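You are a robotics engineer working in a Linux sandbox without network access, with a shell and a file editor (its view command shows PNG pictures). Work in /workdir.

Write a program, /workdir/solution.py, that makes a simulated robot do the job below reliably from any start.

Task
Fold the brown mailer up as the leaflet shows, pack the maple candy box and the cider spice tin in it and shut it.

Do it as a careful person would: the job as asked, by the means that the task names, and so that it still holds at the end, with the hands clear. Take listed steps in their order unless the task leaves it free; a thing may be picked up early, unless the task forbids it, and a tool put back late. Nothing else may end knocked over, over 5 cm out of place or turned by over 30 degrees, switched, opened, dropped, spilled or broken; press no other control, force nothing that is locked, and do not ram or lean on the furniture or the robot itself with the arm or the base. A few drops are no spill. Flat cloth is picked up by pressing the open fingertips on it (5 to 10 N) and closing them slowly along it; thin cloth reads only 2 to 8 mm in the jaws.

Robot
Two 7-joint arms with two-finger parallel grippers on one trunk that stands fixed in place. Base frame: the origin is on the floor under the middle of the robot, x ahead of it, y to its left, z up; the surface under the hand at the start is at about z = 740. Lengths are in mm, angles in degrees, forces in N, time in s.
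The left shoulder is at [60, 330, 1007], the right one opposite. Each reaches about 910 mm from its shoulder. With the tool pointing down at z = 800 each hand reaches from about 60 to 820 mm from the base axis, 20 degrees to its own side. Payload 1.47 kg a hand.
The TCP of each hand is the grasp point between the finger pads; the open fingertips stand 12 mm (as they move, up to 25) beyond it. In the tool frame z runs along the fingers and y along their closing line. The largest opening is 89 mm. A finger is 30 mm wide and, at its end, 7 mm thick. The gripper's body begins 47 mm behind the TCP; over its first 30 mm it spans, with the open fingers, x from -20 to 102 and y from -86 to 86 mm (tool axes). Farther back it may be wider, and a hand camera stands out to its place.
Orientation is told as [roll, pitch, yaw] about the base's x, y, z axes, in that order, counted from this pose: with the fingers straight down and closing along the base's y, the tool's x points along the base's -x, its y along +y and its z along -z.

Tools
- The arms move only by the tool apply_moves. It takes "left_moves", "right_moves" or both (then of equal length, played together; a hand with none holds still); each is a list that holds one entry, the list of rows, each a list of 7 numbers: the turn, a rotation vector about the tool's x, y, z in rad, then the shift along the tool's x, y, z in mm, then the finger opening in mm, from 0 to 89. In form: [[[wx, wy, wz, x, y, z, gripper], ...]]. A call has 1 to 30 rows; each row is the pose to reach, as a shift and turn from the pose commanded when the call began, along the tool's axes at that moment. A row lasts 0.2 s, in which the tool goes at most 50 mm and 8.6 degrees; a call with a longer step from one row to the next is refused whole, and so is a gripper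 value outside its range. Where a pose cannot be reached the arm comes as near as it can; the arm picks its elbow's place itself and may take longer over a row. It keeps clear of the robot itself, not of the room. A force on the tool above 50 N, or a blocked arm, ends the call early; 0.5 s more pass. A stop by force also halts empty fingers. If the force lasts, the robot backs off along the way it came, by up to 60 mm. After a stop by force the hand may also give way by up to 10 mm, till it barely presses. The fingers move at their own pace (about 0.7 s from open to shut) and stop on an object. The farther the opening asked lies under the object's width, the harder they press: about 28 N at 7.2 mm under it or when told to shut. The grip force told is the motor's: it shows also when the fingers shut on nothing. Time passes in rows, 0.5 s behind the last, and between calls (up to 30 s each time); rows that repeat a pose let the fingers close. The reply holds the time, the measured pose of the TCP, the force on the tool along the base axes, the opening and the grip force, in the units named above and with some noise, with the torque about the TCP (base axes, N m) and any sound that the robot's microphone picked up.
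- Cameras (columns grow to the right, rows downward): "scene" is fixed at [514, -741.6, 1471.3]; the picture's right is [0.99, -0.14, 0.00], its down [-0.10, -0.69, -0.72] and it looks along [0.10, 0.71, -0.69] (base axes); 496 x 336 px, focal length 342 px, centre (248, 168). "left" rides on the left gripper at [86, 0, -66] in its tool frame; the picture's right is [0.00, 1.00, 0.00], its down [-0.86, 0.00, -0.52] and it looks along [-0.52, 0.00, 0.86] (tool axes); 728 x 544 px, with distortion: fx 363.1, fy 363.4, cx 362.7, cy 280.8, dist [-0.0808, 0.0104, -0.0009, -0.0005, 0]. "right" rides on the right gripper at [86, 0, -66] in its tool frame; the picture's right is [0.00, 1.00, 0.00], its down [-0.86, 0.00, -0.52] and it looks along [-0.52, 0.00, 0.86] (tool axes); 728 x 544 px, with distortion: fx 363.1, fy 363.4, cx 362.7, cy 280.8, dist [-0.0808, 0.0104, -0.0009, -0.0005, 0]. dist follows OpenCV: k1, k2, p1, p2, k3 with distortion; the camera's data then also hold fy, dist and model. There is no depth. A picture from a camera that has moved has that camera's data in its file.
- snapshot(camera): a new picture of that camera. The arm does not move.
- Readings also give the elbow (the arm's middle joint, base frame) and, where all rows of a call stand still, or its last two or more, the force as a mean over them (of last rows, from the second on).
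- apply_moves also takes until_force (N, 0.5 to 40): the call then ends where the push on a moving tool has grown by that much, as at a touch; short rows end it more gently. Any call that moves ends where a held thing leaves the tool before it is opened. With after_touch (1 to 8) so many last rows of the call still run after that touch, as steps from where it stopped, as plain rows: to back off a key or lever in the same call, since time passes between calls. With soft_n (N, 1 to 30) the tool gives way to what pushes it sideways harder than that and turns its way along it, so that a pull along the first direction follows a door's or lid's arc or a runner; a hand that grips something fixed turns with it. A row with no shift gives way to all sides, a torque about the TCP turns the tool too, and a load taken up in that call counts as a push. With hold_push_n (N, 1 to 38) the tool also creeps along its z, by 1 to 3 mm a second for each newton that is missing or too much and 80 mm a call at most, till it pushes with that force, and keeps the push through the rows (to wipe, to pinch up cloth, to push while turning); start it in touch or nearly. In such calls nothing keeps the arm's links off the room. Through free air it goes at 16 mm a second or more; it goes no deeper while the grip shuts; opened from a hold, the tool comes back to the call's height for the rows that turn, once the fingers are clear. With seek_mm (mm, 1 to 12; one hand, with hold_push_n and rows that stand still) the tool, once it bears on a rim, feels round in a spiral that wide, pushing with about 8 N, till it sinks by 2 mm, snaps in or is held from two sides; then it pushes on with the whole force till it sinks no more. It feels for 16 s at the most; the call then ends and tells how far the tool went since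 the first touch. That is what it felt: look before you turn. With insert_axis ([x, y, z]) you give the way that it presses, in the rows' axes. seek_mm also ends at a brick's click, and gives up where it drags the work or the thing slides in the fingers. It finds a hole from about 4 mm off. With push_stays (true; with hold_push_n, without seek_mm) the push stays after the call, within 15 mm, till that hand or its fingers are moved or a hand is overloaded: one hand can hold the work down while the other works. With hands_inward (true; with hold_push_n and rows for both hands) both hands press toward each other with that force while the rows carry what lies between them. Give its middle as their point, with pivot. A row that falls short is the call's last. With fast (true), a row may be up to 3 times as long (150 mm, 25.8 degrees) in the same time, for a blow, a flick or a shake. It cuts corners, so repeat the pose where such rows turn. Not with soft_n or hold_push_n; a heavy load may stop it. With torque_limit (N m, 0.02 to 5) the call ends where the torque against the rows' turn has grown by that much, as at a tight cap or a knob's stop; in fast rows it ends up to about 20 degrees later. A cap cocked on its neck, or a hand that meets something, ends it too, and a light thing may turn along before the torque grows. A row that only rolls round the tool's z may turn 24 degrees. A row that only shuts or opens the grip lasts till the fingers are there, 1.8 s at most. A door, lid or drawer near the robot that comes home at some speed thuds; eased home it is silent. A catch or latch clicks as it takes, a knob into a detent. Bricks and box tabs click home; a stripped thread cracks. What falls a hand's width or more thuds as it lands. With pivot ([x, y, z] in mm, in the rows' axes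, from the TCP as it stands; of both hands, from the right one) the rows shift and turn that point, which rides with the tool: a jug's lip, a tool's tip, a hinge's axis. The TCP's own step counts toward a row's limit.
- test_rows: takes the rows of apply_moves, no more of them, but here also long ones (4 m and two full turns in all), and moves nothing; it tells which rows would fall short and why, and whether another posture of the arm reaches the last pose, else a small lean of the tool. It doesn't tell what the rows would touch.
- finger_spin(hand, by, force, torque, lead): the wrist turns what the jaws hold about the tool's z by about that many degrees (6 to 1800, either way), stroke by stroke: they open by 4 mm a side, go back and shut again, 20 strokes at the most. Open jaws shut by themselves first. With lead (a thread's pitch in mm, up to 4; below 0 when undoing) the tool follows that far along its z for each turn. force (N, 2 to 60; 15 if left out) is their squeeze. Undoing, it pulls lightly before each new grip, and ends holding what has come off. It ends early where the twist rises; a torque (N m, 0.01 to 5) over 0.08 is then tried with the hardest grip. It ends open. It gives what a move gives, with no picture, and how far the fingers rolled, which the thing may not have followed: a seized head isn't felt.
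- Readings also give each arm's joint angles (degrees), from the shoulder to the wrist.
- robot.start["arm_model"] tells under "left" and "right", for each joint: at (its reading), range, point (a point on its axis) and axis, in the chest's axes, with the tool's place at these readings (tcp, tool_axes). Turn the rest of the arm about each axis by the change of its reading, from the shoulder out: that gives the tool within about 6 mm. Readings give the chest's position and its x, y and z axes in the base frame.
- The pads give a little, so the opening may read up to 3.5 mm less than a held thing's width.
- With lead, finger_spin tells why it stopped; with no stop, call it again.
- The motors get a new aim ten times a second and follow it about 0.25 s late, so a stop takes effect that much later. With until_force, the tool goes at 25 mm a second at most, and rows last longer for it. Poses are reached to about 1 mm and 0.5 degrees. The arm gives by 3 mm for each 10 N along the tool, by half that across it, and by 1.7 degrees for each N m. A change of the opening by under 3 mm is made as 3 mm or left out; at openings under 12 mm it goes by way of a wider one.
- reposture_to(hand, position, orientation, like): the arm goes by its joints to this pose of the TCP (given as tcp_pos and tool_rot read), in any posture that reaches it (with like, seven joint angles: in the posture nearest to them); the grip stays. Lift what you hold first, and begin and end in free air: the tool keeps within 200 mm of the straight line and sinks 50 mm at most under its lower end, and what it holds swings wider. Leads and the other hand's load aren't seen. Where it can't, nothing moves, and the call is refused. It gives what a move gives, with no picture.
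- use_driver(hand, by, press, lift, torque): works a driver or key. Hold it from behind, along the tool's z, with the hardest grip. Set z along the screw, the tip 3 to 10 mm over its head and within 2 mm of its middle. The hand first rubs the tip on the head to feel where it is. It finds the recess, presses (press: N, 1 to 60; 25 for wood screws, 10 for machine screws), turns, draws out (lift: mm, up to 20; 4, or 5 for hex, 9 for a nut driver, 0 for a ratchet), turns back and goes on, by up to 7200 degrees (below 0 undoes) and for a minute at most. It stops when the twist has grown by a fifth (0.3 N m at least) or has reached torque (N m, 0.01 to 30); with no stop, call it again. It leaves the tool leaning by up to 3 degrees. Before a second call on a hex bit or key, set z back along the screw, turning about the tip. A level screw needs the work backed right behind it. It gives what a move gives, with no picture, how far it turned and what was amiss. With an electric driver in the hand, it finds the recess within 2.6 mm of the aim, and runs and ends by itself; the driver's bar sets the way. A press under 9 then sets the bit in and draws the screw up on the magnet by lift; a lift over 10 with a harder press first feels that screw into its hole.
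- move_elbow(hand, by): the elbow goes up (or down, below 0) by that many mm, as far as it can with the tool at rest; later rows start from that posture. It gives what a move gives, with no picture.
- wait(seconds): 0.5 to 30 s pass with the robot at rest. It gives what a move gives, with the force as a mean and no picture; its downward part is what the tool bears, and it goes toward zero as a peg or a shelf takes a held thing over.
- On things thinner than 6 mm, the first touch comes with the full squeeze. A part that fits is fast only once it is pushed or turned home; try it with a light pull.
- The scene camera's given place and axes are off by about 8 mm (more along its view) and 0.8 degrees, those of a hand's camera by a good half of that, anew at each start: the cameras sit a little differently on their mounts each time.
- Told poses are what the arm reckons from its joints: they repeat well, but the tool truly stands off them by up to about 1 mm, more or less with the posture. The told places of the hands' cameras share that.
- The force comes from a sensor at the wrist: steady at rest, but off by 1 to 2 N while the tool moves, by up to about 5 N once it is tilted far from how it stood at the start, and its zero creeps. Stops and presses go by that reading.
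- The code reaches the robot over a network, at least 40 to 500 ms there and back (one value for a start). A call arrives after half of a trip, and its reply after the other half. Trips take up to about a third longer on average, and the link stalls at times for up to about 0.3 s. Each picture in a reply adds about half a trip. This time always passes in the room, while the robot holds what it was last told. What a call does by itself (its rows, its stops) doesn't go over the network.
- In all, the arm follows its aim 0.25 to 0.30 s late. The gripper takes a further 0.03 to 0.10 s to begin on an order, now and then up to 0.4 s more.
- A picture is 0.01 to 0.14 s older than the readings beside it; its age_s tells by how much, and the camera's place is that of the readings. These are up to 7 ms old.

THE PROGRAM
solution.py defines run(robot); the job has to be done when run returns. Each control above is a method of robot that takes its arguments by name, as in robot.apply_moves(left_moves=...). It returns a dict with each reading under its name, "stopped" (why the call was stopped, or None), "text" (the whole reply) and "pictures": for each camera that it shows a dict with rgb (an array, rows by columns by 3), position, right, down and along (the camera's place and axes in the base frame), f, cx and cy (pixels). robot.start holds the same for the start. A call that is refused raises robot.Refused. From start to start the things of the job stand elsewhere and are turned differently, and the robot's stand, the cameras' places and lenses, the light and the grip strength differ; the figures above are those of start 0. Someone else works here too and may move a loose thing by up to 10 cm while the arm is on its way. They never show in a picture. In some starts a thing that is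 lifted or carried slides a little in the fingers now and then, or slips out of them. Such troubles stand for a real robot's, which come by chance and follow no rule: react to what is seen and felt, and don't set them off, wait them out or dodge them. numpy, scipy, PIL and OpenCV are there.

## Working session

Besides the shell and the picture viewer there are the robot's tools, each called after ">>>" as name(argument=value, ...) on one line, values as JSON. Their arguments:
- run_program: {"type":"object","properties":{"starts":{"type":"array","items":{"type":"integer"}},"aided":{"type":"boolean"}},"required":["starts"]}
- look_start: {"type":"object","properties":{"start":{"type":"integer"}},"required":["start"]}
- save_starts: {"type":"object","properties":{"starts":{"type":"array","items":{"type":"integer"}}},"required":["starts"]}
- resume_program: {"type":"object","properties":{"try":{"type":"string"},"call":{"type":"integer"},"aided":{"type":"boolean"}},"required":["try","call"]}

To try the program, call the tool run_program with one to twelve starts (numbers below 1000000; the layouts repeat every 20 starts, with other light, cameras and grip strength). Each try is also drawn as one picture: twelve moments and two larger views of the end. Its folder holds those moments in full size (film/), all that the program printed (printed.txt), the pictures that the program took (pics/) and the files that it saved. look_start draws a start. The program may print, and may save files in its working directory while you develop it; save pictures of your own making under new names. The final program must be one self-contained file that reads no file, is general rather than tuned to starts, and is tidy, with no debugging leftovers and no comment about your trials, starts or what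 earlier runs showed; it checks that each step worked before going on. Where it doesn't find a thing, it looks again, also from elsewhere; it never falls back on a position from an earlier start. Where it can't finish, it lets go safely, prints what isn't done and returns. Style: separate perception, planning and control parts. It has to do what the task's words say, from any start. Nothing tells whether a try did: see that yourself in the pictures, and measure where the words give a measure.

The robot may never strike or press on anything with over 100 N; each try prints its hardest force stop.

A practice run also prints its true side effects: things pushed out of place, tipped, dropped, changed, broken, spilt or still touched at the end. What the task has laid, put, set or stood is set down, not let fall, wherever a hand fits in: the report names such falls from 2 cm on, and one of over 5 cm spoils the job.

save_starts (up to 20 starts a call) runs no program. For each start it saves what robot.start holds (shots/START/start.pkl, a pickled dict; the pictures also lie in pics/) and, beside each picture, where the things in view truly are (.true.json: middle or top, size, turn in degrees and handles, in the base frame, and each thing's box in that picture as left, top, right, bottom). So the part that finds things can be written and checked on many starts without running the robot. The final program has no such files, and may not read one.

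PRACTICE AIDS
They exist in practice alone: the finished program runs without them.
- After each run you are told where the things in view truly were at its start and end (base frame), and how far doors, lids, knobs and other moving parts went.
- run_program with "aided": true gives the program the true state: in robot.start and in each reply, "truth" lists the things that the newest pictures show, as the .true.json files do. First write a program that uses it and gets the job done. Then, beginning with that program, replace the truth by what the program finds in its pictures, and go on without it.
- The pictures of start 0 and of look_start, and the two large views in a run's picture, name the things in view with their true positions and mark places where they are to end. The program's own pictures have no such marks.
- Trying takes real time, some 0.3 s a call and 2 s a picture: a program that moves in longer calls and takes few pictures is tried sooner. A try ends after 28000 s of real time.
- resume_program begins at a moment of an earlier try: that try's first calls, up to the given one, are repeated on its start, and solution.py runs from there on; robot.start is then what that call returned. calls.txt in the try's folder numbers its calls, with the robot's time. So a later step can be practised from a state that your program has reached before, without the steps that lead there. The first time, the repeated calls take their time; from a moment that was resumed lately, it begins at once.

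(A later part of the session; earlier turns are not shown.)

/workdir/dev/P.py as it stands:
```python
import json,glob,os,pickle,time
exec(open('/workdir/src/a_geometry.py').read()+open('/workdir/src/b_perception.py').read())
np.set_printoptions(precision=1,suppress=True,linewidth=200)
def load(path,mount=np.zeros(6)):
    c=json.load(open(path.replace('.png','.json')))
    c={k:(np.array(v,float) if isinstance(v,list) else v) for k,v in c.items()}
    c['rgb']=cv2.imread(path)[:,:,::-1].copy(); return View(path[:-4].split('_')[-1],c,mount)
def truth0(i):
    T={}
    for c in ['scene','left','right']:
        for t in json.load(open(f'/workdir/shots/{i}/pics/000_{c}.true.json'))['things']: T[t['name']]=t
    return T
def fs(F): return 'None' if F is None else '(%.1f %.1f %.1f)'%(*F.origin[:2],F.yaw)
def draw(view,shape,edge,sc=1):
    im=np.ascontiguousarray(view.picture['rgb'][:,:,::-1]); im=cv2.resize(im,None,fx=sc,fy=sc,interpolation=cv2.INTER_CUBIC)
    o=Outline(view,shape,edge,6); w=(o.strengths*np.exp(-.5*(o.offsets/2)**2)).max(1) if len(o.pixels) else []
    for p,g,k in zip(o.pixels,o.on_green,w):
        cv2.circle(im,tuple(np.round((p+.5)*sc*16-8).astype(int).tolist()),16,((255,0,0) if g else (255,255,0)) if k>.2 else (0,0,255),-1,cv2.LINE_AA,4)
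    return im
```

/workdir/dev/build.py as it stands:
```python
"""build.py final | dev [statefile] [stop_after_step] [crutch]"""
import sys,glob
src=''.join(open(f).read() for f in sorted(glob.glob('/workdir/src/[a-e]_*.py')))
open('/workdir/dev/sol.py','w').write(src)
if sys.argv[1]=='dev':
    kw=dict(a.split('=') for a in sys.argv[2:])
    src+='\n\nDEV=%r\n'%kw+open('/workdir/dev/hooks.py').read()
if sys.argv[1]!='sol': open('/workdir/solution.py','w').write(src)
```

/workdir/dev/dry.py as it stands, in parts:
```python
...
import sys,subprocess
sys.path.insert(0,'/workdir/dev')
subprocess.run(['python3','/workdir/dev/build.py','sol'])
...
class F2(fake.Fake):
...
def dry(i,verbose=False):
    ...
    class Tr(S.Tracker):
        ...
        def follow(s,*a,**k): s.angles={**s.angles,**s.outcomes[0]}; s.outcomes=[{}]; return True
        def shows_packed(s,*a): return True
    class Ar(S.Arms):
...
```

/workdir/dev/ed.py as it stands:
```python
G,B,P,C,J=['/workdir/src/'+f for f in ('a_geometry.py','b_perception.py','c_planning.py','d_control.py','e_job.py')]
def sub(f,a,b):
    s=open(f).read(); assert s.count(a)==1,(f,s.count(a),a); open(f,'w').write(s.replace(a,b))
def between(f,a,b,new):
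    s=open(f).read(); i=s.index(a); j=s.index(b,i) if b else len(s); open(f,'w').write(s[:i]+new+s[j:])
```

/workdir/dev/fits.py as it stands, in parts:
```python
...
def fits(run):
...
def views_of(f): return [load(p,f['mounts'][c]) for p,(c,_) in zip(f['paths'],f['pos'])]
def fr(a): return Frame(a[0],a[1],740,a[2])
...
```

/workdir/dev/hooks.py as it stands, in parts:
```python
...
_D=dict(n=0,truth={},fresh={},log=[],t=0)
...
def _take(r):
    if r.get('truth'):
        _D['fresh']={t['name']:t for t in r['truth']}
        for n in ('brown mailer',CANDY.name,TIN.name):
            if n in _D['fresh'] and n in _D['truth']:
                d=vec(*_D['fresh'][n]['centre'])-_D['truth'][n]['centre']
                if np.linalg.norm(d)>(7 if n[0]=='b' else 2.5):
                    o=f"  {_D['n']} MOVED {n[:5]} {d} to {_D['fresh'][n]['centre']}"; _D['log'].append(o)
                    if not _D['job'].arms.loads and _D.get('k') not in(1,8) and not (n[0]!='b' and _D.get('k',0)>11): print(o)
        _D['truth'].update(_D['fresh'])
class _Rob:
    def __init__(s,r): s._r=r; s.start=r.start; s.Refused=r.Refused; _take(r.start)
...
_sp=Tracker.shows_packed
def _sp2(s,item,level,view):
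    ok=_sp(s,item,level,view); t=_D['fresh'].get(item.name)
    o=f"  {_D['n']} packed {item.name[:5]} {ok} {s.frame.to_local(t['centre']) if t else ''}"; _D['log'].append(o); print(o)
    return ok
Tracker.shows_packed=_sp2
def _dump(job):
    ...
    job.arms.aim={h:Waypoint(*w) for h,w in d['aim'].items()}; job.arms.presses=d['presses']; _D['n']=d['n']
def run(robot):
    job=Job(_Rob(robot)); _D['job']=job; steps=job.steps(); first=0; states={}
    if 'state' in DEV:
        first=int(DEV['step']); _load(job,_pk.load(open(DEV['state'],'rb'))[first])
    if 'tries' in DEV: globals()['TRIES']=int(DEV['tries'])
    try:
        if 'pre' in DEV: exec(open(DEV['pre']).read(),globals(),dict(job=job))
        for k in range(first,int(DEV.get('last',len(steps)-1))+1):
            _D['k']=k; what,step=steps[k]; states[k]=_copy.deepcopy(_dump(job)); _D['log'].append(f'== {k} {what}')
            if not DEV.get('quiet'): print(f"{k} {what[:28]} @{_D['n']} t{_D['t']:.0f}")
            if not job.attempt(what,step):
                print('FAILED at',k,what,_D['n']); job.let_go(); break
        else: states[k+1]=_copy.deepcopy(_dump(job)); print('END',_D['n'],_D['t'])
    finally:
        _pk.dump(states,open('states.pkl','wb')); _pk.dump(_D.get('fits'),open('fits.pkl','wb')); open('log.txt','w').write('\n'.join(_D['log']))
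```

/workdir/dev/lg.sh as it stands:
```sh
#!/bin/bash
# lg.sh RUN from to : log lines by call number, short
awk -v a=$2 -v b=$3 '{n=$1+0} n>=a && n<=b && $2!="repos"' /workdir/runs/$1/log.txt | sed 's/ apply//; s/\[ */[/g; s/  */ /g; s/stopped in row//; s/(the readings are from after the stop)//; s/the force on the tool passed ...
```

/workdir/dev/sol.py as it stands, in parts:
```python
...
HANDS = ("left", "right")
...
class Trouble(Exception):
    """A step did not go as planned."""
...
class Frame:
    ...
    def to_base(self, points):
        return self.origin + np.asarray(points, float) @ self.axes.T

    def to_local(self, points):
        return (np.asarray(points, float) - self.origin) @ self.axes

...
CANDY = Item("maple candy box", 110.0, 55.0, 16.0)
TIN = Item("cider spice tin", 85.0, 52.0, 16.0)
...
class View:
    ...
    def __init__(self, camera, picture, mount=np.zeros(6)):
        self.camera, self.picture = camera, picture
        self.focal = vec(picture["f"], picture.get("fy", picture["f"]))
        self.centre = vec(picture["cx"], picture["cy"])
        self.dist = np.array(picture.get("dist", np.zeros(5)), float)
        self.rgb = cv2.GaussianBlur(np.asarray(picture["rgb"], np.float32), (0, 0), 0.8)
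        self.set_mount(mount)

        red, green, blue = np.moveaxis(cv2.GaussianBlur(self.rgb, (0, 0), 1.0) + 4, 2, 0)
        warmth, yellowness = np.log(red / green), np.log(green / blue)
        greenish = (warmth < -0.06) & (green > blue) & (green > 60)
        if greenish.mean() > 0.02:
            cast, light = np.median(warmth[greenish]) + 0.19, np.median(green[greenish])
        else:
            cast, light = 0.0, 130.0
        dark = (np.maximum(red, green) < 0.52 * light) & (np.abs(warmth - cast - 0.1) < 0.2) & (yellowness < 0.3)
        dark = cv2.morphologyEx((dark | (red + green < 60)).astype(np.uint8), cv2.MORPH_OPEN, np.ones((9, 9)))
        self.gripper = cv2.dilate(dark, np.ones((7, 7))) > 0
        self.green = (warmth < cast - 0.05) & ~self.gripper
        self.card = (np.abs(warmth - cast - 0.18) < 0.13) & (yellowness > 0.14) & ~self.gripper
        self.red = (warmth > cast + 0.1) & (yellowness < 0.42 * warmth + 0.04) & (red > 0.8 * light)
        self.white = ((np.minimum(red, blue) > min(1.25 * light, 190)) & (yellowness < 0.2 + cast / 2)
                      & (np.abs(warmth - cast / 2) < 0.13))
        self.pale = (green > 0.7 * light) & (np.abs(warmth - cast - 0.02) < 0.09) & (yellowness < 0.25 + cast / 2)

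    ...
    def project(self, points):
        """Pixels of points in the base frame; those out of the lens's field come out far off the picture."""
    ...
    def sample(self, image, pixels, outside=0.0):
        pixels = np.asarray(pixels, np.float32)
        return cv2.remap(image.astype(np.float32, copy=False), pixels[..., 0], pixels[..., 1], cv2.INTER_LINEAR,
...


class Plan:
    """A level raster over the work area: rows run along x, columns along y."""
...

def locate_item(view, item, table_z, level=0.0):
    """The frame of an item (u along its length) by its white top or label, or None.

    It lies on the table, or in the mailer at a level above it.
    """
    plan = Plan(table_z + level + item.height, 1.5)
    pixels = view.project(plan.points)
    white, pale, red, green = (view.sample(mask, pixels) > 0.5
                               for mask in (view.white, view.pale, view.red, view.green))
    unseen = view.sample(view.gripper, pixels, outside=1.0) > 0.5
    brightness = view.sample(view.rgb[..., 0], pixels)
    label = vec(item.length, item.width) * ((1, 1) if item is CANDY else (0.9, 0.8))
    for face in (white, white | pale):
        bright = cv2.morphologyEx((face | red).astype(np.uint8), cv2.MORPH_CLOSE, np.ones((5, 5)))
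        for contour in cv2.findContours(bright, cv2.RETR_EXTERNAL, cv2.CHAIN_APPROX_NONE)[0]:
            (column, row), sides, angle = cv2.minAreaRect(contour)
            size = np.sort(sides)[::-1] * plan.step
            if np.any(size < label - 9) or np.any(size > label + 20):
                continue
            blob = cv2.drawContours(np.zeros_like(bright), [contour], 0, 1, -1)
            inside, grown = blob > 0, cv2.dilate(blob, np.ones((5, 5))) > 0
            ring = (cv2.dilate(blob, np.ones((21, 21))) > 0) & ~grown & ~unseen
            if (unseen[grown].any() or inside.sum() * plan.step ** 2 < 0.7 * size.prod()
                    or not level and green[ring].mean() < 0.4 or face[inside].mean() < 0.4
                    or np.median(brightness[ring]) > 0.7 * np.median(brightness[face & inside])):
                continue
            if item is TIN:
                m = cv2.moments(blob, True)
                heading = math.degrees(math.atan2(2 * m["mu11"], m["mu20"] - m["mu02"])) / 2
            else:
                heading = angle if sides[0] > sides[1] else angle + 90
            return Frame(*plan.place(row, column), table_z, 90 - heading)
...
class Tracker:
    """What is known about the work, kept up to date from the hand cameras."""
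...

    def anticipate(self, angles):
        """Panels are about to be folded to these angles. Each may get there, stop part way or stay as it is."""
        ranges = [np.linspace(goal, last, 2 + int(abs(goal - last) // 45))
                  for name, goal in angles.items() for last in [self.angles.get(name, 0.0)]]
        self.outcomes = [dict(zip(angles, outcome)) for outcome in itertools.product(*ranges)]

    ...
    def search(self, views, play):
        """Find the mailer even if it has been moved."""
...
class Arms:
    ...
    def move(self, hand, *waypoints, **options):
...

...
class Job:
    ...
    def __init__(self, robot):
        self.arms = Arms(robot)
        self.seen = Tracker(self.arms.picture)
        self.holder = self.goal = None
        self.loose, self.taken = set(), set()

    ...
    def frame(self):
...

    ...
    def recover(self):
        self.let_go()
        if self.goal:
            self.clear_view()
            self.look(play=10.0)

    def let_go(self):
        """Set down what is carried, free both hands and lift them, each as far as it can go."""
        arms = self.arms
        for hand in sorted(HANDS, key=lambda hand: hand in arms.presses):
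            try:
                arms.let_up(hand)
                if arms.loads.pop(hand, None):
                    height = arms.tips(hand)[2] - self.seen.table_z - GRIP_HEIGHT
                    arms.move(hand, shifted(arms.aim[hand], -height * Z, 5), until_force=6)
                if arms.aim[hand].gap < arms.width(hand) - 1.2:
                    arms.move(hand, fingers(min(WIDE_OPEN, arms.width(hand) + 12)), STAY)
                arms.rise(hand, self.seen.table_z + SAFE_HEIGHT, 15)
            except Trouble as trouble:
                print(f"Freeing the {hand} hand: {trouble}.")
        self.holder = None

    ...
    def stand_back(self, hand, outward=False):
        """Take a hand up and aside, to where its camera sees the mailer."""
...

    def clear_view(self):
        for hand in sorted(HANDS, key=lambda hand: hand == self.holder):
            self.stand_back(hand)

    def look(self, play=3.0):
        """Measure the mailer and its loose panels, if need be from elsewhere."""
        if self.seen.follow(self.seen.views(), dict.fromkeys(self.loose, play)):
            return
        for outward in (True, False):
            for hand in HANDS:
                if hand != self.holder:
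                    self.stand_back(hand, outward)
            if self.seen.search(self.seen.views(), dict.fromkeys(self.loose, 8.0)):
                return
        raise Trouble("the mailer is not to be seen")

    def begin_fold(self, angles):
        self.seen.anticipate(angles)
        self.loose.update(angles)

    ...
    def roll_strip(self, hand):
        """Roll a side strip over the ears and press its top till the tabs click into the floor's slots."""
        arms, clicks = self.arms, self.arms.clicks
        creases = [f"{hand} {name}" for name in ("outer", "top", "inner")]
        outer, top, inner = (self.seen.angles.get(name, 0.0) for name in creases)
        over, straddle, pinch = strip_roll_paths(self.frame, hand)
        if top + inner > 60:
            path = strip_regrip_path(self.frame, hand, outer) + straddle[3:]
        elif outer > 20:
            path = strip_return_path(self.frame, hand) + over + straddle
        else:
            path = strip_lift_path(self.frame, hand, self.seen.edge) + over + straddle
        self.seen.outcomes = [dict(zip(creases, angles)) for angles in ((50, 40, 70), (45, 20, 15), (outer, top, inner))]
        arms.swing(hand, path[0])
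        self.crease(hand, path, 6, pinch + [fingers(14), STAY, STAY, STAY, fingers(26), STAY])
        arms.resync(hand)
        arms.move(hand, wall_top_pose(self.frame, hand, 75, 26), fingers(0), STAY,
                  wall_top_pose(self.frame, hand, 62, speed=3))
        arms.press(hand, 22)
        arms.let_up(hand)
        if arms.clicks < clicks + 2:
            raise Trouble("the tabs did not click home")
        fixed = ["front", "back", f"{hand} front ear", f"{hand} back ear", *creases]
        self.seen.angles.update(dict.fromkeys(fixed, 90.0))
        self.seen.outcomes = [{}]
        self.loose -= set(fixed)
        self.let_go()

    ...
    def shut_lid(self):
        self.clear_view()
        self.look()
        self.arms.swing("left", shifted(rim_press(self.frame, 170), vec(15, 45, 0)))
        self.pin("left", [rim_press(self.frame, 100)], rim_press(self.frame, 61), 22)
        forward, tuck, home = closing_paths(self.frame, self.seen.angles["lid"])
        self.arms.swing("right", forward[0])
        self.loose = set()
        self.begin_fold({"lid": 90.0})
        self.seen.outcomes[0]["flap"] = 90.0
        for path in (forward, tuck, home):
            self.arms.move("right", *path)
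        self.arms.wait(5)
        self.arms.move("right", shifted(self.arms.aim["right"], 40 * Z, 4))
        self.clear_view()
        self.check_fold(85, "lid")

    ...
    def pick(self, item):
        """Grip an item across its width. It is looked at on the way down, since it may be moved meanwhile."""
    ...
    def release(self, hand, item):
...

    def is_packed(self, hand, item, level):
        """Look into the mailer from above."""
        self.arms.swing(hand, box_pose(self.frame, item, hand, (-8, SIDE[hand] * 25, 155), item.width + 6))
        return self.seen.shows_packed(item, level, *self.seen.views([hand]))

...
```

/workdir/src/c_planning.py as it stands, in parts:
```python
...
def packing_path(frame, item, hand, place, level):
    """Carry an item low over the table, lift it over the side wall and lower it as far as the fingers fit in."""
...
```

```bash
cd /workdir; cat > /tmp/e.py <<'EOF'
import sys; sys.path.insert(0,'/workdir/dev')
from ed import *
between(B,'def locate_item(','    pixels = view.project(plan.points)\n    white','''def locate_item(view, item, table_z):
    """The frame of an item on the table (u along its length) by its white top or label, or None."""
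    plan = Plan(table_z + item.height, 1.5)
''')
sub(B,"or not level and green[ring].mean() < 0.4 or face","or green[ring].mean() < 0.4 or face")
sub(B,'''        self.card = ''','''        self.deep_green = warmth < cast - 0.27
        self.card = ''')
between(B,'    def shows_packed(','    def anticipate(','''    def shows_packed(self, item, views):
        """Whether the mailer's inside shows the tin's deep green, or the candy box's white and red."""
        u, v = np.meshgrid(np.arange(-44.0, 45), np.arange(-80.0, 81))
        inside = self.frame.to_base(np.stack([u, v, np.full(u.shape, 27.0)], -1))
        areas = [view.sample(view.deep_green if item is TIN else view.white | view.pale | view.red,
                             view.project(inside)).sum() for view in views]
        return max(areas) > (0.2 if item is TIN else 0.4) * item.length * item.width

''')
between(J,'    def is_packed(','def run(robot)','''    def is_packed(self, item):
        self.clear_view()
        self.look()
        return self.seen.shows_packed(item, self.views)

    def pack(self, item, level):
        """Lay an item in the box, on what lies that high in it."""
        if self.is_packed(item):
            return
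        hand = self.pick(item)
        *carry, lay = packing_path(self.frame, item, hand, self.seen.places[item], level)
        self.arms.move(hand, *carry)
        self.arms.move(hand, lay, until_force=6)
        self.release(hand, item)
        if not self.is_packed(item):
            raise Trouble(f"the {item.name} is not to be seen in the mailer")


''')
sub(J,'''        self.clear_view()
        self.look()
        return self.seen.shows_packed(item, self.views)
''','''        self.clear_view()
        return self.seen.shows_packed(item, self.look())
''')
between(J,'    def look(self','    def begin_fold','''    def look(self, play=3.0):
        """Measure the mailer and its loose panels, if need be from elsewhere. Gives the views that showed it."""
        views = self.seen.views()
        if self.seen.follow(views, dict.fromkeys(self.loose, play)):
            return views
        for outward in (True, False):
            for hand in HANDS:
                if hand != self.holder:
                    self.stand_back(hand, outward)
            views = self.seen.views()
            if self.seen.search(views, dict.fromkeys(self.loose, 8.0)):
                return views
        raise Trouble("the mailer is not to be seen")

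''')
sub(J,"self.loose, self.taken = set(), set()","self.loose = set()")
sub(J,"for hand in sorted(HANDS, key=lambda hand: hand in arms.presses):","for hand in sorted(HANDS, key=lambda hand: hand == self.holder):")
sub(J,'''        self.seen.outcomes = [dict(zip(creases, angles)) for angles in ((50, 40, 70), (45, 20, 15), (outer, top, inner))]
''','''        sprung = ((52, 45, 50), (52, 40, 75), (80, 70, 30), (45, 20, 15), (outer, top, inner))
        self.seen.outcomes = [dict(zip(creases, angles)) for angles in sprung]
''')
s=open('/workdir/dev/hooks.py').read()
s=s.replace("def _sp2(s,item,level,view):\n    ok=_sp(s,item,level,view); t=_D['fresh'].get(item.name)","def _sp2(s,item,views):\n    ok=_sp(s,item,views); t=_D['truth'].get(item.name)")
s=s.replace("""_D['log'].append(o); print(o)
    return ok
Tracker.shows_packed""","""_D['log'].append(o)
    if t and ok!=bool(np.all(np.abs(s.frame.to_local(t['centre'])[:2])<(54,98))): print(o,'WRONG')
    return ok
Tracker.shows_packed""")
open('/workdir/dev/hooks.py','w').write(s)
s=open('/workdir/dev/dry.py').read()
s=s.replace("def shows_packed(s,*a): return True","def shows_packed(s,it,v):\n            s.__dict__.setdefault('pk',[]).append(it); return s.pk.count(it)>1")
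open('/workdir/dev/dry.py','w').write(s)
EOF
python3 /tmp/e.py; cat > /tmp/t2.py <<'EOF'
import sys; sys.path.insert(0,'/workdir/dev')
from fits import *
for run in('036_start0','037_start3'):
  for f in fits(run)[-8:]:
    T=Tracker(None); T.frame=fr(f['fit'][0]); V=views_of(f)
    u, v = np.meshgrid(np.arange(-44.0, 45), np.arange(-80.0, 81))
    inside = T.frame.to_base(np.stack([u, v, np.full(u.shape, 27.0)], -1))
    print(run,f['n'],[[int(w.sample(m,w.project(inside)).sum()) for m in (w.white|w.pale|w.red,w.deep_green)] for w in V],T.shows_packed(CANDY,V),T.shows_packed(TIN,V))
EOF
python3 /tmp/t2.py; python3 dev/build.py dev crutch=1 quiet=1
```

```text
036_start0 181 [[28, 0], [4008, 0]] True False
036_start0 190 [[36, 0], [3999, 0]] True False
036_start0 199 [[31, 0], [3913, 0]] True False
036_start0 205 [[500, 0], [0, 0]] False False
036_start0 226 [[5604, 0], [5303, 0]] True False
036_start0 247 [[3257, 1384], [3491, 34]] True True
036_start0 252 [[963, 430], [3526, 50]] True False
036_start0 269 [[0, 0], [0, 0]] False False
037_start3 243 [[5808, 0], [0, 0]] True False
037_start3 252 [[5892, 0], [0, 0]] True False
037_start3 262 [[0, 0], [4493, 0]] True False
037_start3 271 [[0, 0], [4445, 0]] True False
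037_start3 280 [[0, 0], [4363, 0]] True False
037_start3 286 [[0, 0], [0, 0]] False False
037_start3 307 [[5832, 0], [5537, 0]] True False
037_start3 311 [[5781, 0], [5571, 0]] True False
```

```bash
cd /workdir; cat > /tmp/t2.py <<'EOF'
import sys; sys.path.insert(0,'/workdir/dev')
from fits import *
for run,ns in(('036_start0',(205,226,247)),('037_start3',(286,307))):
  for f in fits(run):
    if f['n'] not in ns: continue
    F=fr(f['fit'][0]); V=views_of(f)
    u, v = np.meshgrid(np.arange(-44.0, 45), np.arange(-80.0, 81))
    inside = F.to_base(np.stack([u, v, np.full(u.shape, 27.0)], -1))
    for w in V:
        r,g,b=np.moveaxis(cv2.GaussianBlur(w.rgb,(0,0),1.)+4,2,0); wa=np.log(r/g); gr=(wa<-.06)&(g>b)&(g>60); cast=np.median(wa[gr])+.19
        x=w.sample(wa-cast,w.project(inside)); G=w.sample(g,w.project(inside))/np.median(g[gr])
        print(run,f['n'],w.camera,'cast %.2f'%cast,[int((x<t).sum()) for t in(-.05,-.1,-.15,-.2,-.25,-.3)],[int(((x<t)&(G<1.1)).sum()) for t in(-.05,-.1,-.15)],[int(w.sample(m,w.project(inside)).sum()) for m in(w.white,w.pale,w.red)])
EOF
python3 /tmp/t2.py
```

```text
036_start0 205 left cast 0.05 [0, 0, 0, 0, 0, 0] [0, 0, 0] [0, 500, 0]
036_start0 205 right cast -0.01 [0, 0, 0, 0, 0, 0] [0, 0, 0] [0, 0, 0]
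036_start0 226 left cast 0.06 [0, 0, 0, 0, 0, 0] [0, 0, 0] [3784, 4293, 1311]
036_start0 226 right cast -0.01 [0, 0, 0, 0, 0, 0] [0, 0, 0] [3962, 4016, 1167]
036_start0 247 left cast 0.06 [2503, 2213, 1990, 1675, 1472, 1262] [2077, 1987, 1872] [2249, 2565, 581]
036_start0 247 right cast -0.01 [1565, 1286, 965, 509, 133, 0] [764, 655, 508] [2734, 3452, 38]
037_start3 286 left cast 0.06 [0, 0, 0, 0, 0, 0] [0, 0, 0] [0, 0, 0]
037_start3 286 right cast -0.00 [0, 0, 0, 0, 0, 0] [0, 0, 0] [0, 0, 0]
037_start3 307 left cast 0.05 [2748, 0, 0, 0, 0, 0] [0, 0, 0] [4076, 4505, 1335]
037_start3 307 right cast -0.00 [0, 0, 0, 0, 0, 0] [0, 0, 0] [4285, 4210, 1261]
```

```bash
cd /workdir; cat > /tmp/e.py <<'EOF'
import sys; sys.path.insert(0,'/workdir/dev')
from ed import *
sub(B,"self.deep_green = warmth < cast - 0.27","self.deep_green = (warmth < cast - 0.1) & (yellowness > 0.08) & (green < 1.3 * light)")
sub(B,"(0.2 if item is TIN else 0.4)","(0.08 if item is TIN else 0.5)")
EOF
python3 /tmp/e.py; cat >> /tmp/t2.py <<'EOF'
        print('    ',int(w.sample(w.deep_green,w.project(inside)).sum()))
EOF
python3 /tmp/t2.py | grep -v cast | tr '\n' ' '; python3 dev/build.py dev crutch=1 quiet=1
```

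```text
     0      0      0      0      2114      1077      0      0      0      0 
```

>>> run_program(starts=[2,3,7,9], aided=true)

```text
start 2: the program ran to its end; ended at 700 s after 297 calls; force stops 0; side effects: none; picture: runs/038_start2/film.png
truly, at the start (base frame, mm): brown mailer middle [551.0, -70.0, 741.0], turned -101.0 degrees; maple candy box middle [539.0, 315.0, 748.0], turned -125.0 degrees; brown mailer inside top [555.0, -71.0, 743.0], turned -101.0 degrees; cider spice tin middle [528.0, -388.0, 748.0], turned -126.0 degrees; brown mailer right inner wall middle [513.0, -260.0, 741.0], turned to 0.0 degrees (shut 90.0, open 0.0); brown mailer right wall top middle [520.0, -228.0, 741.0], turned to 0.0 degrees (shut 90.0, open 0.0); brown mailer right outer wall middle [526.0, -196.0, 741.0], turned to -0.0 degrees (shut 90.0, open 0.0); brown mailer right front ear middle [447.0, -171.0, 741.0], turned to -0.0 degrees (shut 90.0, open 0.0); brown mailer right back ear middle [608.0, -203.0, 741.0], turned to 0.0 degrees (shut 90.0, open 0.0); brown mailer left front ear middle [494.0, 62.0, 741.0], turned to -0.0 degrees (shut 90.0, open 0.0); brown mailer left wall top middle [583.0, 87.0, 741.0], turned to 0.0 degrees (shut 90.0, open 0.0); brown mailer left inner wall middle [589.0, 119.0, 741.0], turned to 0.0 degrees (shut 90.0, open 0.0); brown mailer left outer wall middle [576.0, 55.0, 741.0], turned to -0.0 degrees (shut 90.0, open 0.0); brown mailer front wall middle [470.0, -54.0, 741.0], turned to 0.0 degrees (shut 90.0, open 0.0); brown mailer right lid wing middle [693.0, -209.0, 741.0], turned to 0.0 degrees (shut 90.0, open 0.0); brown mailer back wall middle [633.0, -87.0, 741.0], turned to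 -0.0 degrees (shut 90.0, open 0.0)
truly, at the end (base frame, mm): brown mailer middle [480.0, -12.0, 741.0], turned -91.0 degrees; brown mailer left wall top middle [481.0, 83.0, 801.0], turned to 89.1 degrees (shut 90.0, open 0.0); brown mailer right wall top middle [479.0, -107.0, 801.0], turned to 89.6 degrees (shut 90.0, open 0.0); brown mailer right lid wing middle [480.0, -96.0, 777.0], turned to 97.0 degrees (shut 90.0, open 0.0); brown mailer left lid wing middle [482.0, 72.0, 777.0], turned to 99.1 degrees (shut 90.0, open 0.0); brown mailer left outer wall middle [481.0, 87.0, 771.0], turned to 89.5 degrees (shut 90.0, open 0.0); brown mailer right outer wall middle [479.0, -110.0, 771.0], turned to 89.5 degrees (shut 90.0, open 0.0); brown mailer left inner wall middle [481.0, 80.0, 772.0], turned to 90.2 degrees (shut 90.0, open 0.0); brown mailer right inner wall middle [479.0, -103.0, 772.0], turned to 89.7 degrees (shut 90.0, open 0.0); brown mailer left front ear middle [451.0, 84.0, 770.0], turned to 89.5 degrees (shut 90.0, open 0.0); brown mailer right front ear middle [448.0, -107.0, 770.0], turned to 89.5 degrees (shut 90.0, open 0.0); brown mailer lid middle [480.0, -12.0, 799.0], turned to 90.9 degrees (shut 90.0, open 0.0); brown mailer tuck flap middle [429.0, -11.0, 771.0], turned to 88.6 degrees (shut 90.0, open 0.0); brown mailer front wall middle [426.0, -11.0, 771.0], turned to 89.2 degrees (shut 90.0, open 0.0); brown mailer back wall middle [533.0, -13.0, 771.0], turned to 91.1 degrees (shut 90.0, open 0.0)
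truly, parts that move: brown mailer right inner wall turns from 90 (shut) to 0 (open) degrees: 0 at the start, 0 to 99.5 on the way, 89.7 at the end; brown mailer right wall top turns from 90 (shut) to 0 (open) degrees: 0 at the start, 0 to 98.1 on the way, 89.6 at the end; brown mailer right outer wall turns from 90 (shut) to 0 (open) degrees: -0 at the start, -0 to 90.5 on the way, 89.5 at the end; brown mailer right front ear turns from 90 (shut) to 0 (open) degrees: -0 at the start, -0 to 163.1 on the way, 89.5 at the end; brown mailer right back ear turns from 90 (shut) to 0 (open) degrees: 0 at the start, 0 to 151.6 on the way, 89.5 at the end; brown mailer left front ear turns from 90 (shut) to 0 (open) degrees: -0 at the start, -0 to 155.9 on the way, 89.5 at the end; brown mailer left wall top turns from 90 (shut) to 0 (open) degrees: 0 at the start, 0 to 98 on the way, 89.1 at the end; brown mailer left inner wall turns from 90 (shut) to 0 (open) degrees: 0 at the start, 0 to 98.9 on the way, 90.2 at the end
  cal True [550.4 -70.6 -11.4] [-0.8 -0.2 -0. ] edge [391.5   0.   -0.1]
  34 MOVED brown [-2.  0.  7.] to [420.0, -12.0, 749.0]
END 297 698.8

start 3: the program ran to its end; ended at 804 s after 398 calls; force stops 0; side effects: none; picture: runs/038_start3/film.png
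truly, at the start (base frame, mm): brown mailer middle [528.0, -148.0, 741.0], turned -96.0 degrees; maple candy box middle [554.0, 262.0, 748.0], turned -92.0 degrees; brown mailer inside top [532.0, -148.0, 743.0], turned -96.0 degrees; cider spice tin middle [552.0, -414.0, 748.0], turned -131.0 degrees; brown mailer right front ear middle [434.0, -257.0, 741.0], turned to -0.0 degrees (shut 90.0, open 0.0); brown mailer right outer wall middle [515.0, -275.0, 741.0], turned to -0.0 degrees (shut 90.0, open 0.0); brown mailer right wall top middle [512.0, -308.0, 741.0], turned to 0.0 degrees (shut 90.0, open 0.0); brown mailer right inner wall middle [508.0, -340.0, 741.0], turned to 0.0 degrees (shut 90.0, open 0.0); brown mailer right back ear middle [598.0, -274.0, 741.0], turned to 0.0 degrees (shut 90.0, open 0.0); brown mailer front wall middle [445.0, -139.0, 741.0], turned to 0.0 degrees (shut 90.0, open 0.0); brown mailer back wall middle [611.0, -156.0, 741.0], turned to -0.0 degrees (shut 90.0, open 0.0); brown mailer right lid wing middle [682.0, -273.0, 741.0], turned to 0.0 degrees (shut 90.0, open 0.0); brown mailer left front ear middle [459.0, -21.0, 741.0], turned to -0.0 degrees (shut 90.0, open 0.0); brown mailer lid middle [693.0, -164.0, 741.0], turned to -0.0 degrees (shut 90.0, open 0.0); brown mailer left outer wall middle [541.0, -20.0, 741.0], turned to -0.0 degrees (shut 90.0, open 0.0); brown mailer left inner wall middle [548.0, 45.0, 741.0], turned to 0.0 degrees (shut 90.0, open 0.0)
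truly, at the end (base frame, mm): brown mailer middle [456.0, -32.0, 741.0], turned -103.0 degrees; maple candy box middle [461.0, -31.0, 751.0], turned -102.0 degrees; cider spice tin middle [462.0, -32.0, 767.0], turned -101.0 degrees; brown mailer left lid wing middle [472.0, 51.0, 814.0], turned to 98.2 degrees (shut 90.0, open 0.0); brown mailer right lid wing middle [434.0, -113.0, 814.0], turned to 97.0 degrees (shut 90.0, open 0.0); brown mailer left wall top middle [477.0, 61.0, 801.0], turned to 88.2 degrees (shut 90.0, open 0.0); brown mailer right wall top middle [434.0, -124.0, 801.0], turned to 89.2 degrees (shut 90.0, open 0.0); brown mailer tuck flap middle [412.0, -21.0, 885.0], turned to -24.5 degrees (shut 90.0, open 0.0); brown mailer left outer wall middle [478.0, 65.0, 771.0], turned to 89.5 degrees (shut 90.0, open 0.0); brown mailer right outer wall middle [434.0, -128.0, 771.0], turned to 89.5 degrees (shut 90.0, open 0.0); brown mailer left inner wall middle [477.0, 58.0, 772.0], turned to 91.1 degrees (shut 90.0, open 0.0); brown mailer right inner wall middle [435.0, -121.0, 772.0], turned to 90.1 degrees (shut 90.0, open 0.0); brown mailer left front ear middle [448.0, 68.0, 769.0], turned to 89.5 degrees (shut 90.0, open 0.0); brown mailer lid middle [466.0, -34.0, 831.0], turned to 53.1 degrees (shut 90.0, open 0.0); brown mailer right front ear middle [405.0, -117.0, 769.0], turned to 89.5 degrees (shut 90.0, open 0.0); brown mailer front wall middle [403.0, -19.0, 771.0], turned to 90.4 degrees (shut 90.0, open 0.0)
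truly, parts that move: brown mailer right front ear turns from 90 (shut) to 0 (open) degrees: -0 at the start, -0 to 167.2 on the way, 89.5 at the end; brown mailer right outer wall turns from 90 (shut) to 0 (open) degrees: -0 at the start, -0 to 90.5 on the way, 89.5 at the end; brown mailer right wall top turns from 90 (shut) to 0 (open) degrees: 0 at the start, 0 to 98.2 on the way, 89.2 at the end; brown mailer right inner wall turns from 90 (shut) to 0 (open) degrees: 0 at the start, 0 to 101.9 on the way, 90.1 at the end; brown mailer right back ear turns from 90 (shut) to 0 (open) degrees: 0 at the start, 0 to 150.7 on the way, 89.5 at the end; brown mailer front wall turns from 90 (shut) to 0 (open) degrees: 0 at the start, -1.1 to 134.1 on the way, 90.4 at the end; brown mailer back wall turns from 90 (shut) to 0 (open) degrees: -0 at the start, -0.4 to 130.3 on the way, 91 at the end; brown mailer right lid wing turns from 90 (shut) to 0 (open) degrees: 0 at the start, -1.5 to 163.3 on the way, 97 at the end
  cal True [ 527.1 -147.5   -6.3] [-1.1  0.1 -0.4] edge [392.1   0.   -0.4]
  38 MOVED brown [-1.  0.  7.] to [420.0, -14.0, 749.0]
  66 fit q0.74 ev116 ALT [415.6 -13.2  -3.3] e[-3.4 -0.2 -1. ] FW35/79 CRUTCH
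  71 MOVED brown [  6. -10.   0.] to [425.0, -23.0, 741.0]
  NOTE 207 ['stopped in row 20 (left hand): the held thing left the tool']
  NOTE 260 ['stopped in row 5 (left hand): the held thing left the tool']
Trying to pack the maple candy box: the load slipped out of the left hand.
  332 MOVED brown [-12.  -5.   0.] to [469.0, -29.0, 741.0]
  338 fit q0.85 ev578 [468.2 -29.9  -6.8] e[-0.8 -0.6 -0.8] LID96/46 TF90/-35 CRUTCH
Trying to shut the lid: the lid stands at only 46 degrees.
  362 MOVED brown [-11.  -3.   1.] to [458.0, -32.0, 742.0]
  368 fit q0.89 ev605 ALT [456.2 -32.3 -13. ] e[-1.5 -0.3  0. ] LID48/47 TF-35/-37 CRUTCH
Trying to shut the lid: the lid stands at only 47 degrees.
  398 fit q0.82 ev558 ALT [454.5 -32.2 -13.6] e[-1.5 -0.6 -0.6] LID53/53 TF-37/-24 CRUTCH
Trying to shut the lid: the lid stands at only 53 degrees.
FAILED at 14 shut the lid 398

start 7: the program ran to its end; ended at 687 s after 311 calls; force stops 0; side effects: none; picture: runs/038_start7/film.png
truly, at the start (base frame, mm): brown mailer middle [581.0, -79.0, 741.0], turned -113.0 degrees; maple candy box middle [533.0, 194.0, 748.0], turned 167.0 degrees; brown mailer inside top [585.0, -81.0, 743.0], turned -113.0 degrees; cider spice tin middle [530.0, -454.0, 748.0], turned 59.0 degrees; brown mailer right inner wall middle [505.0, -257.0, 741.0], turned to 0.0 degrees (shut 90.0, open 0.0); brown mailer right wall top middle [518.0, -227.0, 741.0], turned to 0.0 degrees (shut 90.0, open 0.0); brown mailer right back ear middle [610.0, -220.0, 741.0], turned to 0.0 degrees (shut 90.0, open 0.0); brown mailer right outer wall middle [531.0, -197.0, 741.0], turned to -0.0 degrees (shut 90.0, open 0.0); brown mailer right lid wing middle [691.0, -244.0, 741.0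], turned to 0.0 degrees (shut 90.0, open 0.0); brown mailer right front ear middle [459.0, -156.0, 741.0], turned to -0.0 degrees (shut 90.0, open 0.0); brown mailer back wall middle [658.0, -112.0, 741.0], turned to -0.0 degrees (shut 90.0, open 0.0); brown mailer lid middle [733.0, -144.0, 741.0], turned to -0.0 degrees (shut 90.0, open 0.0); brown mailer front wall middle [505.0, -46.0, 741.0], turned to 0.0 degrees (shut 90.0, open 0.0); brown mailer left front ear middle [552.0, 62.0, 741.0], turned to -0.0 degrees (shut 90.0, open 0.0); brown mailer tuck flap middle [805.0, -175.0, 741.0], turned to -0.0 degrees (shut 90.0, open 0.0); brown mailer left outer wall middle [631.0, 39.0, 741.0], turned to -0.0 degrees (shut 90.0, open 0.0)
truly, at the end (base frame, mm): brown mailer middle [475.0, -13.0, 741.0], turned -92.0 degrees; brown mailer left wall top middle [479.0, 82.0, 801.0], turned to 87.5 degrees (shut 90.0, open 0.0); brown mailer right wall top middle [471.0, -108.0, 800.0], turned to 92.2 degrees (shut 90.0, open 0.0); brown mailer left lid wing middle [479.0, 72.0, 779.0], turned to 96.3 degrees (shut 90.0, open 0.0); brown mailer right lid wing middle [472.0, -97.0, 779.0], turned to 96.3 degrees (shut 90.0, open 0.0); brown mailer left outer wall middle [479.0, 86.0, 771.0], turned to 89.5 degrees (shut 90.0, open 0.0); brown mailer right outer wall middle [471.0, -111.0, 771.0], turned to 89.5 degrees (shut 90.0, open 0.0); brown mailer left inner wall middle [479.0, 78.0, 772.0], turned to 91.7 degrees (shut 90.0, open 0.0); brown mailer right inner wall middle [472.0, -104.0, 771.0], turned to 87.1 degrees (shut 90.0, open 0.0); brown mailer left front ear middle [449.0, 83.0, 770.0], turned to 89.5 degrees (shut 90.0, open 0.0); brown mailer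 right front ear middle [441.0, -107.0, 770.0], turned to 89.5 degrees (shut 90.0, open 0.0); brown mailer lid middle [476.0, -13.0, 800.0], turned to 89.2 degrees (shut 90.0, open 0.0); brown mailer tuck flap middle [424.0, -11.0, 774.0], turned to 90.3 degrees (shut 90.0, open 0.0); brown mailer front wall middle [421.0, -11.0, 771.0], turned to 89.2 degrees (shut 90.0, open 0.0); brown mailer back wall middle [529.0, -15.0, 771.0], turned to 91.1 degrees (shut 90.0, open 0.0)
truly, parts that move: brown mailer right inner wall turns from 90 (shut) to 0 (open) degrees: 0 at the start, 0 to 98.9 on the way, 87.1 at the end; brown mailer right wall top turns from 90 (shut) to 0 (open) degrees: 0 at the start, 0 to 98.8 on the way, 92.2 at the end; brown mailer right back ear turns from 90 (shut) to 0 (open) degrees: 0 at the start, 0 to 151.6 on the way, 89.5 at the end; brown mailer right outer wall turns from 90 (shut) to 0 (open) degrees: -0 at the start, -0 to 90.5 on the way, 89.5 at the end; brown mailer right lid wing turns from 90 (shut) to 0 (open) degrees: 0 at the start, 0 to 163.4 on the way, 96.3 at the end; brown mailer right front ear turns from 90 (shut) to 0 (open) degrees: -0 at the start, -0 to 162.1 on the way, 89.5 at the end; brown mailer back wall turns from 90 (shut) to 0 (open) degrees: -0 at the start, -0.2 to 131.5 on the way, 91.1 at the end; brown mailer lid turns from 90 (shut) to 0 (open) degrees: -0 at the start, -90.7 to 89.3 on the way, 89.2 at the end
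  cal True [579.6 -79.7 -23.1] [-1.6 -0.7 -0.1] edge [390.6   0.   -0.1]
  48 MOVED brown [-1.  0.  7.] to [420.0, -11.0, 749.0]
  311 fit q0.94 ev691 [473.4 -13.4  -2.4] e[-1.6 -0.4 -0.4] LID106/89 TF89 CRUTCH
END 311 686.0

start 9: the program ran to its end; ended at 668 s after 304 calls; force stops 0; side effects: none; picture: runs/038_start9/film.png
truly, at the start (base frame, mm): brown mailer middle [606.0, -49.0, 741.0], turned -72.0 degrees; maple candy box middle [577.0, 345.0, 748.0], turned 55.0 degrees; brown mailer inside top [610.0, -48.0, 743.0], turned -72.0 degrees; cider spice tin middle [612.0, -355.0, 748.0], turned -67.0 degrees; brown mailer right front ear middle [565.0, -187.0, 741.0], turned to -0.0 degrees (shut 90.0, open 0.0); brown mailer front wall middle [527.0, -75.0, 741.0], turned to 0.0 degrees (shut 90.0, open 0.0); brown mailer left inner wall middle [547.0, 135.0, 741.0], turned to 0.0 degrees (shut 90.0, open 0.0); brown mailer left front ear middle [492.0, 39.0, 741.0], turned to -0.0 degrees (shut 90.0, open 0.0); brown mailer left wall top middle [557.0, 104.0, 741.0], turned to 0.0 degrees (shut 90.0, open 0.0); brown mailer left outer wall middle [567.0, 73.0, 741.0], turned to -0.0 degrees (shut 90.0, open 0.0); brown mailer right outer wall middle [646.0, -171.0, 741.0], turned to -0.0 degrees (shut 90.0, open 0.0); brown mailer right wall top middle [656.0, -202.0, 741.0], turned to 0.0 degrees (shut 90.0, open 0.0); brown mailer left back ear middle [648.0, 89.0, 741.0], turned to 0.0 degrees (shut 90.0, open 0.0); brown mailer right inner wall middle [666.0, -233.0, 741.0], turned to 0.0 degrees (shut 90.0, open 0.0); brown mailer right back ear middle [721.0, -137.0, 741.0], turned to 0.0 degrees (shut 90.0,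 open 0.0); brown mailer back wall middle [686.0, -23.0, 741.0], turned to -0.0 degrees (shut 90.0, open 0.0)
truly, at the end (base frame, mm): brown mailer middle [526.0, -7.0, 741.0], turned -90.0 degrees; brown mailer left wall top middle [526.0, 88.0, 801.0], turned to 89.3 degrees (shut 90.0, open 0.0); brown mailer right wall top middle [526.0, -102.0, 800.0], turned to 91.9 degrees (shut 90.0, open 0.0); brown mailer left lid wing middle [527.0, 77.0, 777.0], turned to 97.4 degrees (shut 90.0, open 0.0); brown mailer right lid wing middle [527.0, -91.0, 777.0], turned to 97.0 degrees (shut 90.0, open 0.0); brown mailer left outer wall middle [526.0, 91.0, 771.0], turned to 89.5 degrees (shut 90.0, open 0.0); brown mailer right outer wall middle [526.0, -106.0, 771.0], turned to 89.5 degrees (shut 90.0, open 0.0); brown mailer left inner wall middle [526.0, 84.0, 772.0], turned to 90.0 degrees (shut 90.0, open 0.0); brown mailer right inner wall middle [526.0, -98.0, 771.0], turned to 87.5 degrees (shut 90.0, open 0.0); brown mailer left front ear middle [496.0, 88.0, 770.0], turned to 89.5 degrees (shut 90.0, open 0.0); brown mailer right front ear middle [496.0, -102.0, 770.0], turned to 89.5 degrees (shut 90.0, open 0.0); brown mailer lid middle [527.0, -7.0, 798.0], turned to 91.2 degrees (shut 90.0, open 0.0); brown mailer tuck flap middle [475.0, -7.0, 770.0], turned to 88.3 degrees (shut 90.0, open 0.0); brown mailer front wall middle [472.0, -7.0, 771.0], turned to 89.2 degrees (shut 90.0, open 0.0); brown mailer back wall middle [580.0, -7.0, 771.0], turned to 91.1 degrees (shut 90.0, open 0.0)
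truly, parts that move: brown mailer right front ear turns from 90 (shut) to 0 (open) degrees: -0 at the start, -0 to 162.9 on the way, 89.5 at the end; brown mailer front wall turns from 90 (shut) to 0 (open) degrees: 0 at the start, -1.2 to 131.2 on the way, 89.2 at the end; brown mailer left inner wall turns from 90 (shut) to 0 (open) degrees: 0 at the start, 0 to 98.9 on the way, 90 at the end; brown mailer left front ear turns from 90 (shut) to 0 (open) degrees: -0 at the start, -0 to 155.9 on the way, 89.5 at the end; brown mailer left wall top turns from 90 (shut) to 0 (open) degrees: 0 at the start, 0 to 98.2 on the way, 89.3 at the end; brown mailer left outer wall turns from 90 (shut) to 0 (open) degrees: -0 at the start, -0 to 89.9 on the way, 89.5 at the end; brown mailer right outer wall turns from 90 (shut) to 0 (open) degrees: -0 at the start, -0 to 90.4 on the way, 89.5 at the end; brown mailer right wall top turns from 90 (shut) to 0 (open) degrees: 0 at the start, 0 to 98.9 on the way, 91.9 at the end
  cal True [606.7 -49.3  17.8] [ 0.3 -0.5 -0.3] edge [442.7   0.   -0. ]
  34 MOVED brown [-2.  0.  7.] to [470.0, -11.0, 749.0]
  236 maple None
END 304 667.3
```

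```bash
cd /workdir; dev/lg.sh 038_start3 56 78 170; echo; dev/lg.sh 038_start3 316 340 190; echo; dev/lg.sh 038_start2 278 297 190
```

```text
56 r[20.2 -44.7 3.7] F[0.5 -0.9 23.7] w0.0 FW-1 BW74
 58 fit q0.75 ev110 [417.6 -15. -1.1] e[0.8 -1.4 -0.3]
60 l[-24.2 59.1 33.8] F[-4.4 -0.8 2.5] w0.0 FW134 BW73
61 wait l[-23.8 59.3 33.9] F[-4.6 -0.9 2.5] w0.0 r[20.2 -43.6 3.7] F[2.3 0.9 23.6] w0.0 FW134 BW73
62 l[-135.7 60.4 97.8] F[-0.5 -0.5 1.4] w0.0 FW79 BW73
63 l[-136.4 60.6 130.4] F[0. -0.5 1.2] w0.0 FW79 BW73
 66 fit q0.74 ev116 ALT [415.6 -13.2 -3.3] e[-3.4 -0.2 -1. ] FW35/79 CRUTCH
68 l[38.3 61.5 33.7] F[-1. -0.8 1.1] w0.0 FW79 BW63 LBE154
69 wait l[38.4 62. 33.7] F[-1.1 -1. 1.2] w0.0 r[19.7 -45.2 3.7] F[1.4 0. 24.1] w0.0 FW79 BW62 LBE153
70 l[0.9 179.7 48.1] F[-0.2 -1.3 0.7] w0.0 FW79 BW62 LBE90
 71 MOVED brown [6. -10. 0.] to [425.0, -23.0, 741.0]
71 l[-29.9 62.3 33. ] F[0.5 -1.6 0.9] w0.0 FW65 BW63 LFE162 LBE90
72 wait l[-29.9 62.5 33. ] F[0.4 -1. 0.9] w0.0 r[20.4 -51.7 3.7] F[0.7 -9.2 27.6] w0.0 FW65 BW63 LFE162 LBE90
73 l[1.6 179.8 47.4] F[-0.4 -1.2 0.2] w0.0 FW65 BW63 LFE96 LBE90
74 l[0.5 179.1 129.8] F[-0.1 -0.8 0.1] w0.0 FW65 BW63 LFE96 LBE90
 77 fit q0.72 ev135 [423.9 -22.9 -6.6] e[-1.1 0.1 -0.9] FW68/65 LFE99/96 LBE89/90
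78 l[-9.9 155.5 199.8] F[-0.5 -0.1 0. ] w0.0 FW65 BW63 LFE96 LBE90

 316 fit q0.90 ev736 [480.2 -25.1 -0.4] e[-0.8 -0.4 -0.4]
318 l[-27.2 107.3 99.9] F[0.3 -0.6 0.6] w0.0 FW90 BW90 LID-55 LFE90 LBE90 LO90 LT88 LI91 LW98 RO90 RT89 RW97
319 l[-27.9 108.1 67.5] F[0.1 -0.3 0.7] w0.0 FW90 BW90 LID-55 LFE90 LBE90 LO90 LT88 LI91 LW98 RO90 RT89 RW97
320 l[-26.4 107.7 61.4] F[1.4 0.3 3.4] w0.0 FW90 BW90 LID-55 LFE90 LBE90 LO90 LT88 LI91 LW98 RO90 RT89 RW97
321 l[-26.8 107.7 60.8] F[3.4 -1.8 17. ] w0.0 FW90 BW90 LID-55 LFE90 LBE90 LO90 LT88 LI91 LW98 RO90 RT89 RW97
 323 fit q0.86 ev565 [479.8 -25. -0.4] e[-1.2 -0.4 -0.3]
325 r[90.4 -89.5 259.8] F[0.4 0.4 0.2] w84.8 FW90 BW90 LID-55 TF64 LFE90 LBE90 LO90 LT88 LI91 LW98 RT89 RW97
326 r[-13.6 -25.9 140.8] F[0.5 -2.4 4.4] w85.2 FW90 LID34 TF-74 LFE90 LBE90 LO90 LT88 LI91 LW98 RT89 RI90 RW97
327 r[-28.5 -26. 76.8] F[-2. -2.1 3.4] w42.0 FW90 LID71 TF-75 LFE90 LBE90 LO90 LT88 LI91 LW98 RFE90 RT89 RW97
328 r[-39.7 -25. 70. ] F[2.5 0.1 5.6] w52.4 FW90 LID87 TF-81 LFE90 LBE90 LO90 LT88 LI91 LW98 RFE90 RT89 RW97
329 wait l[-26.6 108. 60.9] F[3.7 -0.8 19. ] w0.0 r[-40.2 -24.9 69.5] F[2.3 0.1 5. ] w52.4 FW90 LID87 TF-81 LFE90 LBE90 LO90 LT88 LI91 LW98 RFE90 RT89 RW97
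330 r[-42.2 -26.2 105.7] F[0.5 0.5 0. ] w51.2 FW90 LID61 TF-38 LFE90 LBE90 LO90 LT88 LI91 LW98 RFE90 RT89 RW97
331 r[-42.7 -25.9 129.9] F[0.4 0.4 0. ] w51.2 FW90 LID51 TF-35 LFE90 LBE90 LO90 LT88 LI91 LW98 RFE90 RT89 RW97
 332 MOVED brown [-12. -5. 0.] to [469.0, -29.0, 741.0]
 332 MOVED maple [-10. -4. 0.] to [472.0, -28.0, 751.0]
 332 MOVED cider [-10. -5. 0.] to [472.0, -30.0, 767.0]
333 r[-10. -154.5 200.2] F[-0.1 0.4 -0.2] w0.0 FW90 BW91 LID47 TF-35 LFE90 LBE90 LO90 LT88 LI91 LW98 RT89 RW97
334 l[-29.4 109.5 68.8] F[0.5 -0.4 0.5] w0.0 FW90 BW91 LID46 TF-35 LFE90 LBE90 LO90 LT88 LI91 LW98 RT89 RW97
335 l[-29.1 108.9 131.2] F[0.2 -0.5 0.5] w0.0 FW90 BW91 LID46 TF-35 LFE90 LBE90 LO90 LT88 LI91 LW98 RT89 RW97
 338 fit q0.85 ev578 [468.2 -29.9 -6.8] e[-0.8 -0.6 -0.8] LID96/46 TF90/-35 CRUTCH
339 l[-10.6 154.7 199.9] F[0.1 -0.2 -0.1] w0.0 LID46 TF-35 LFE90 LO90 LT88 LI91 LW98 RBE90 RO90 RT89 RI90 RW97
340 r[-9.3 -155. 199.8] F[0.1 0.6 0.1] w0.0 LID46 TF-35 LFE90 LO90 LT88 LI91 LW98 RFE90 RO90 RT89 RI90 RW97

278 l[-28.7 107.6 67.8] F[0. 1.1 0.6] w0.0 FW90 BW90 LID-55 LFE90 LBE90 LO90 LT89 LI90 LW99 RO90 RT90 RW97
279 l[-28.2 107.6 61.3] F[-0.2 1. 2. ] w0.0 FW90 BW90 LID-55 LFE90 LBE90 LO90 LT89 LI90 LW99 RO90 RT90 RW97
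280 l[-28.1 107.5 60.2] F[2.9 -0.9 17.6] w0.0 FW90 BW90 LID-55 LFE90 LBE90 LO90 LT89 LI90 LW99 RO90 RT90 RW97
 282 fit q0.86 ev527 [480.6 -11.6 -0.1] e[-1.2 0. 0.2]
284 r[90.4 -89.9 259.8] F[-0.1 0.1 -0.1] w84.8 FW90 BW90 LID-55 TF64 LFE90 LBE90 LO90 LT89 LI90 LW99 RT90 RW97
285 r[-14. -25.4 137.6] F[0. -0.4 0.6] w85.2 FW90 LID28 TF64 LFE90 LBE90 LO90 LT89 LI90 LW99 RT90 RI90 RW97
286 r[-24.4 -26.7 76.7] F[3.4 -0.3 2.2] w44.9 FW90 LID66 TF113 LFE90 LBE90 LO90 LT89 LI90 LW99 RFE90 RT90 RW97
287 r[-41.5 -25.7 66.9] F[1.3 0.1 3.2] w50.4 FW89 LID90 TF90 LFE90 LBE90 LO90 LT89 LI90 LW99 RFE90 RT90 RW97
288 wait l[-28.5 107.8 60.1] F[2. -0.1 20. ] w0.0 r[-41.5 -25.6 65.9] F[0.1 0.5 2.4] w50.4 FW89 LID91 TF89 LFE90 LBE90 LO90 LT89 LI90 LW99 RFE90 RT90 RW97
289 r[-41.8 -26.2 105.2] F[-0.1 0.2 -0.1] w50.4 FW89 LID91 TF89 LFE90 LBE90 LO90 LT89 LI90 LW99 RFE90 RT90 RW97
290 r[-42.1 -26. 129.7] F[-0.3 0.3 0.3] w50.4 FW89 LID91 TF89 LFE90 LBE90 LO90 LT89 LI90 LW99 RFE90 RT90 RW97
292 r[-10. -155. 200.] F[0.1 0. -0.3] w0.0 FW89 BW91 LID91 TF89 LFE90 LBE90 LO90 LT89 LI90 LW99 RT90 RW97
293 l[-31.7 109.1 67.6] F[0.4 0.6 0.2] w0.0 FW89 BW91 LID91 TF89 LFE90 LBE90 LO90 LT89 LI90 LW99 RT90 RW97
294 l[-31.6 109.6 130.6] F[0.4 0.7 0. ] w0.0 FW89 BW91 LID91 TF89 LFE90 LBE90 LO90 LT89 LI90 LW99 RT90 RW97
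 297 fit q0.90 ev640 [478.8 -12. -0.8] e[-1.2 -0. 0.2] LID99 TF90
```

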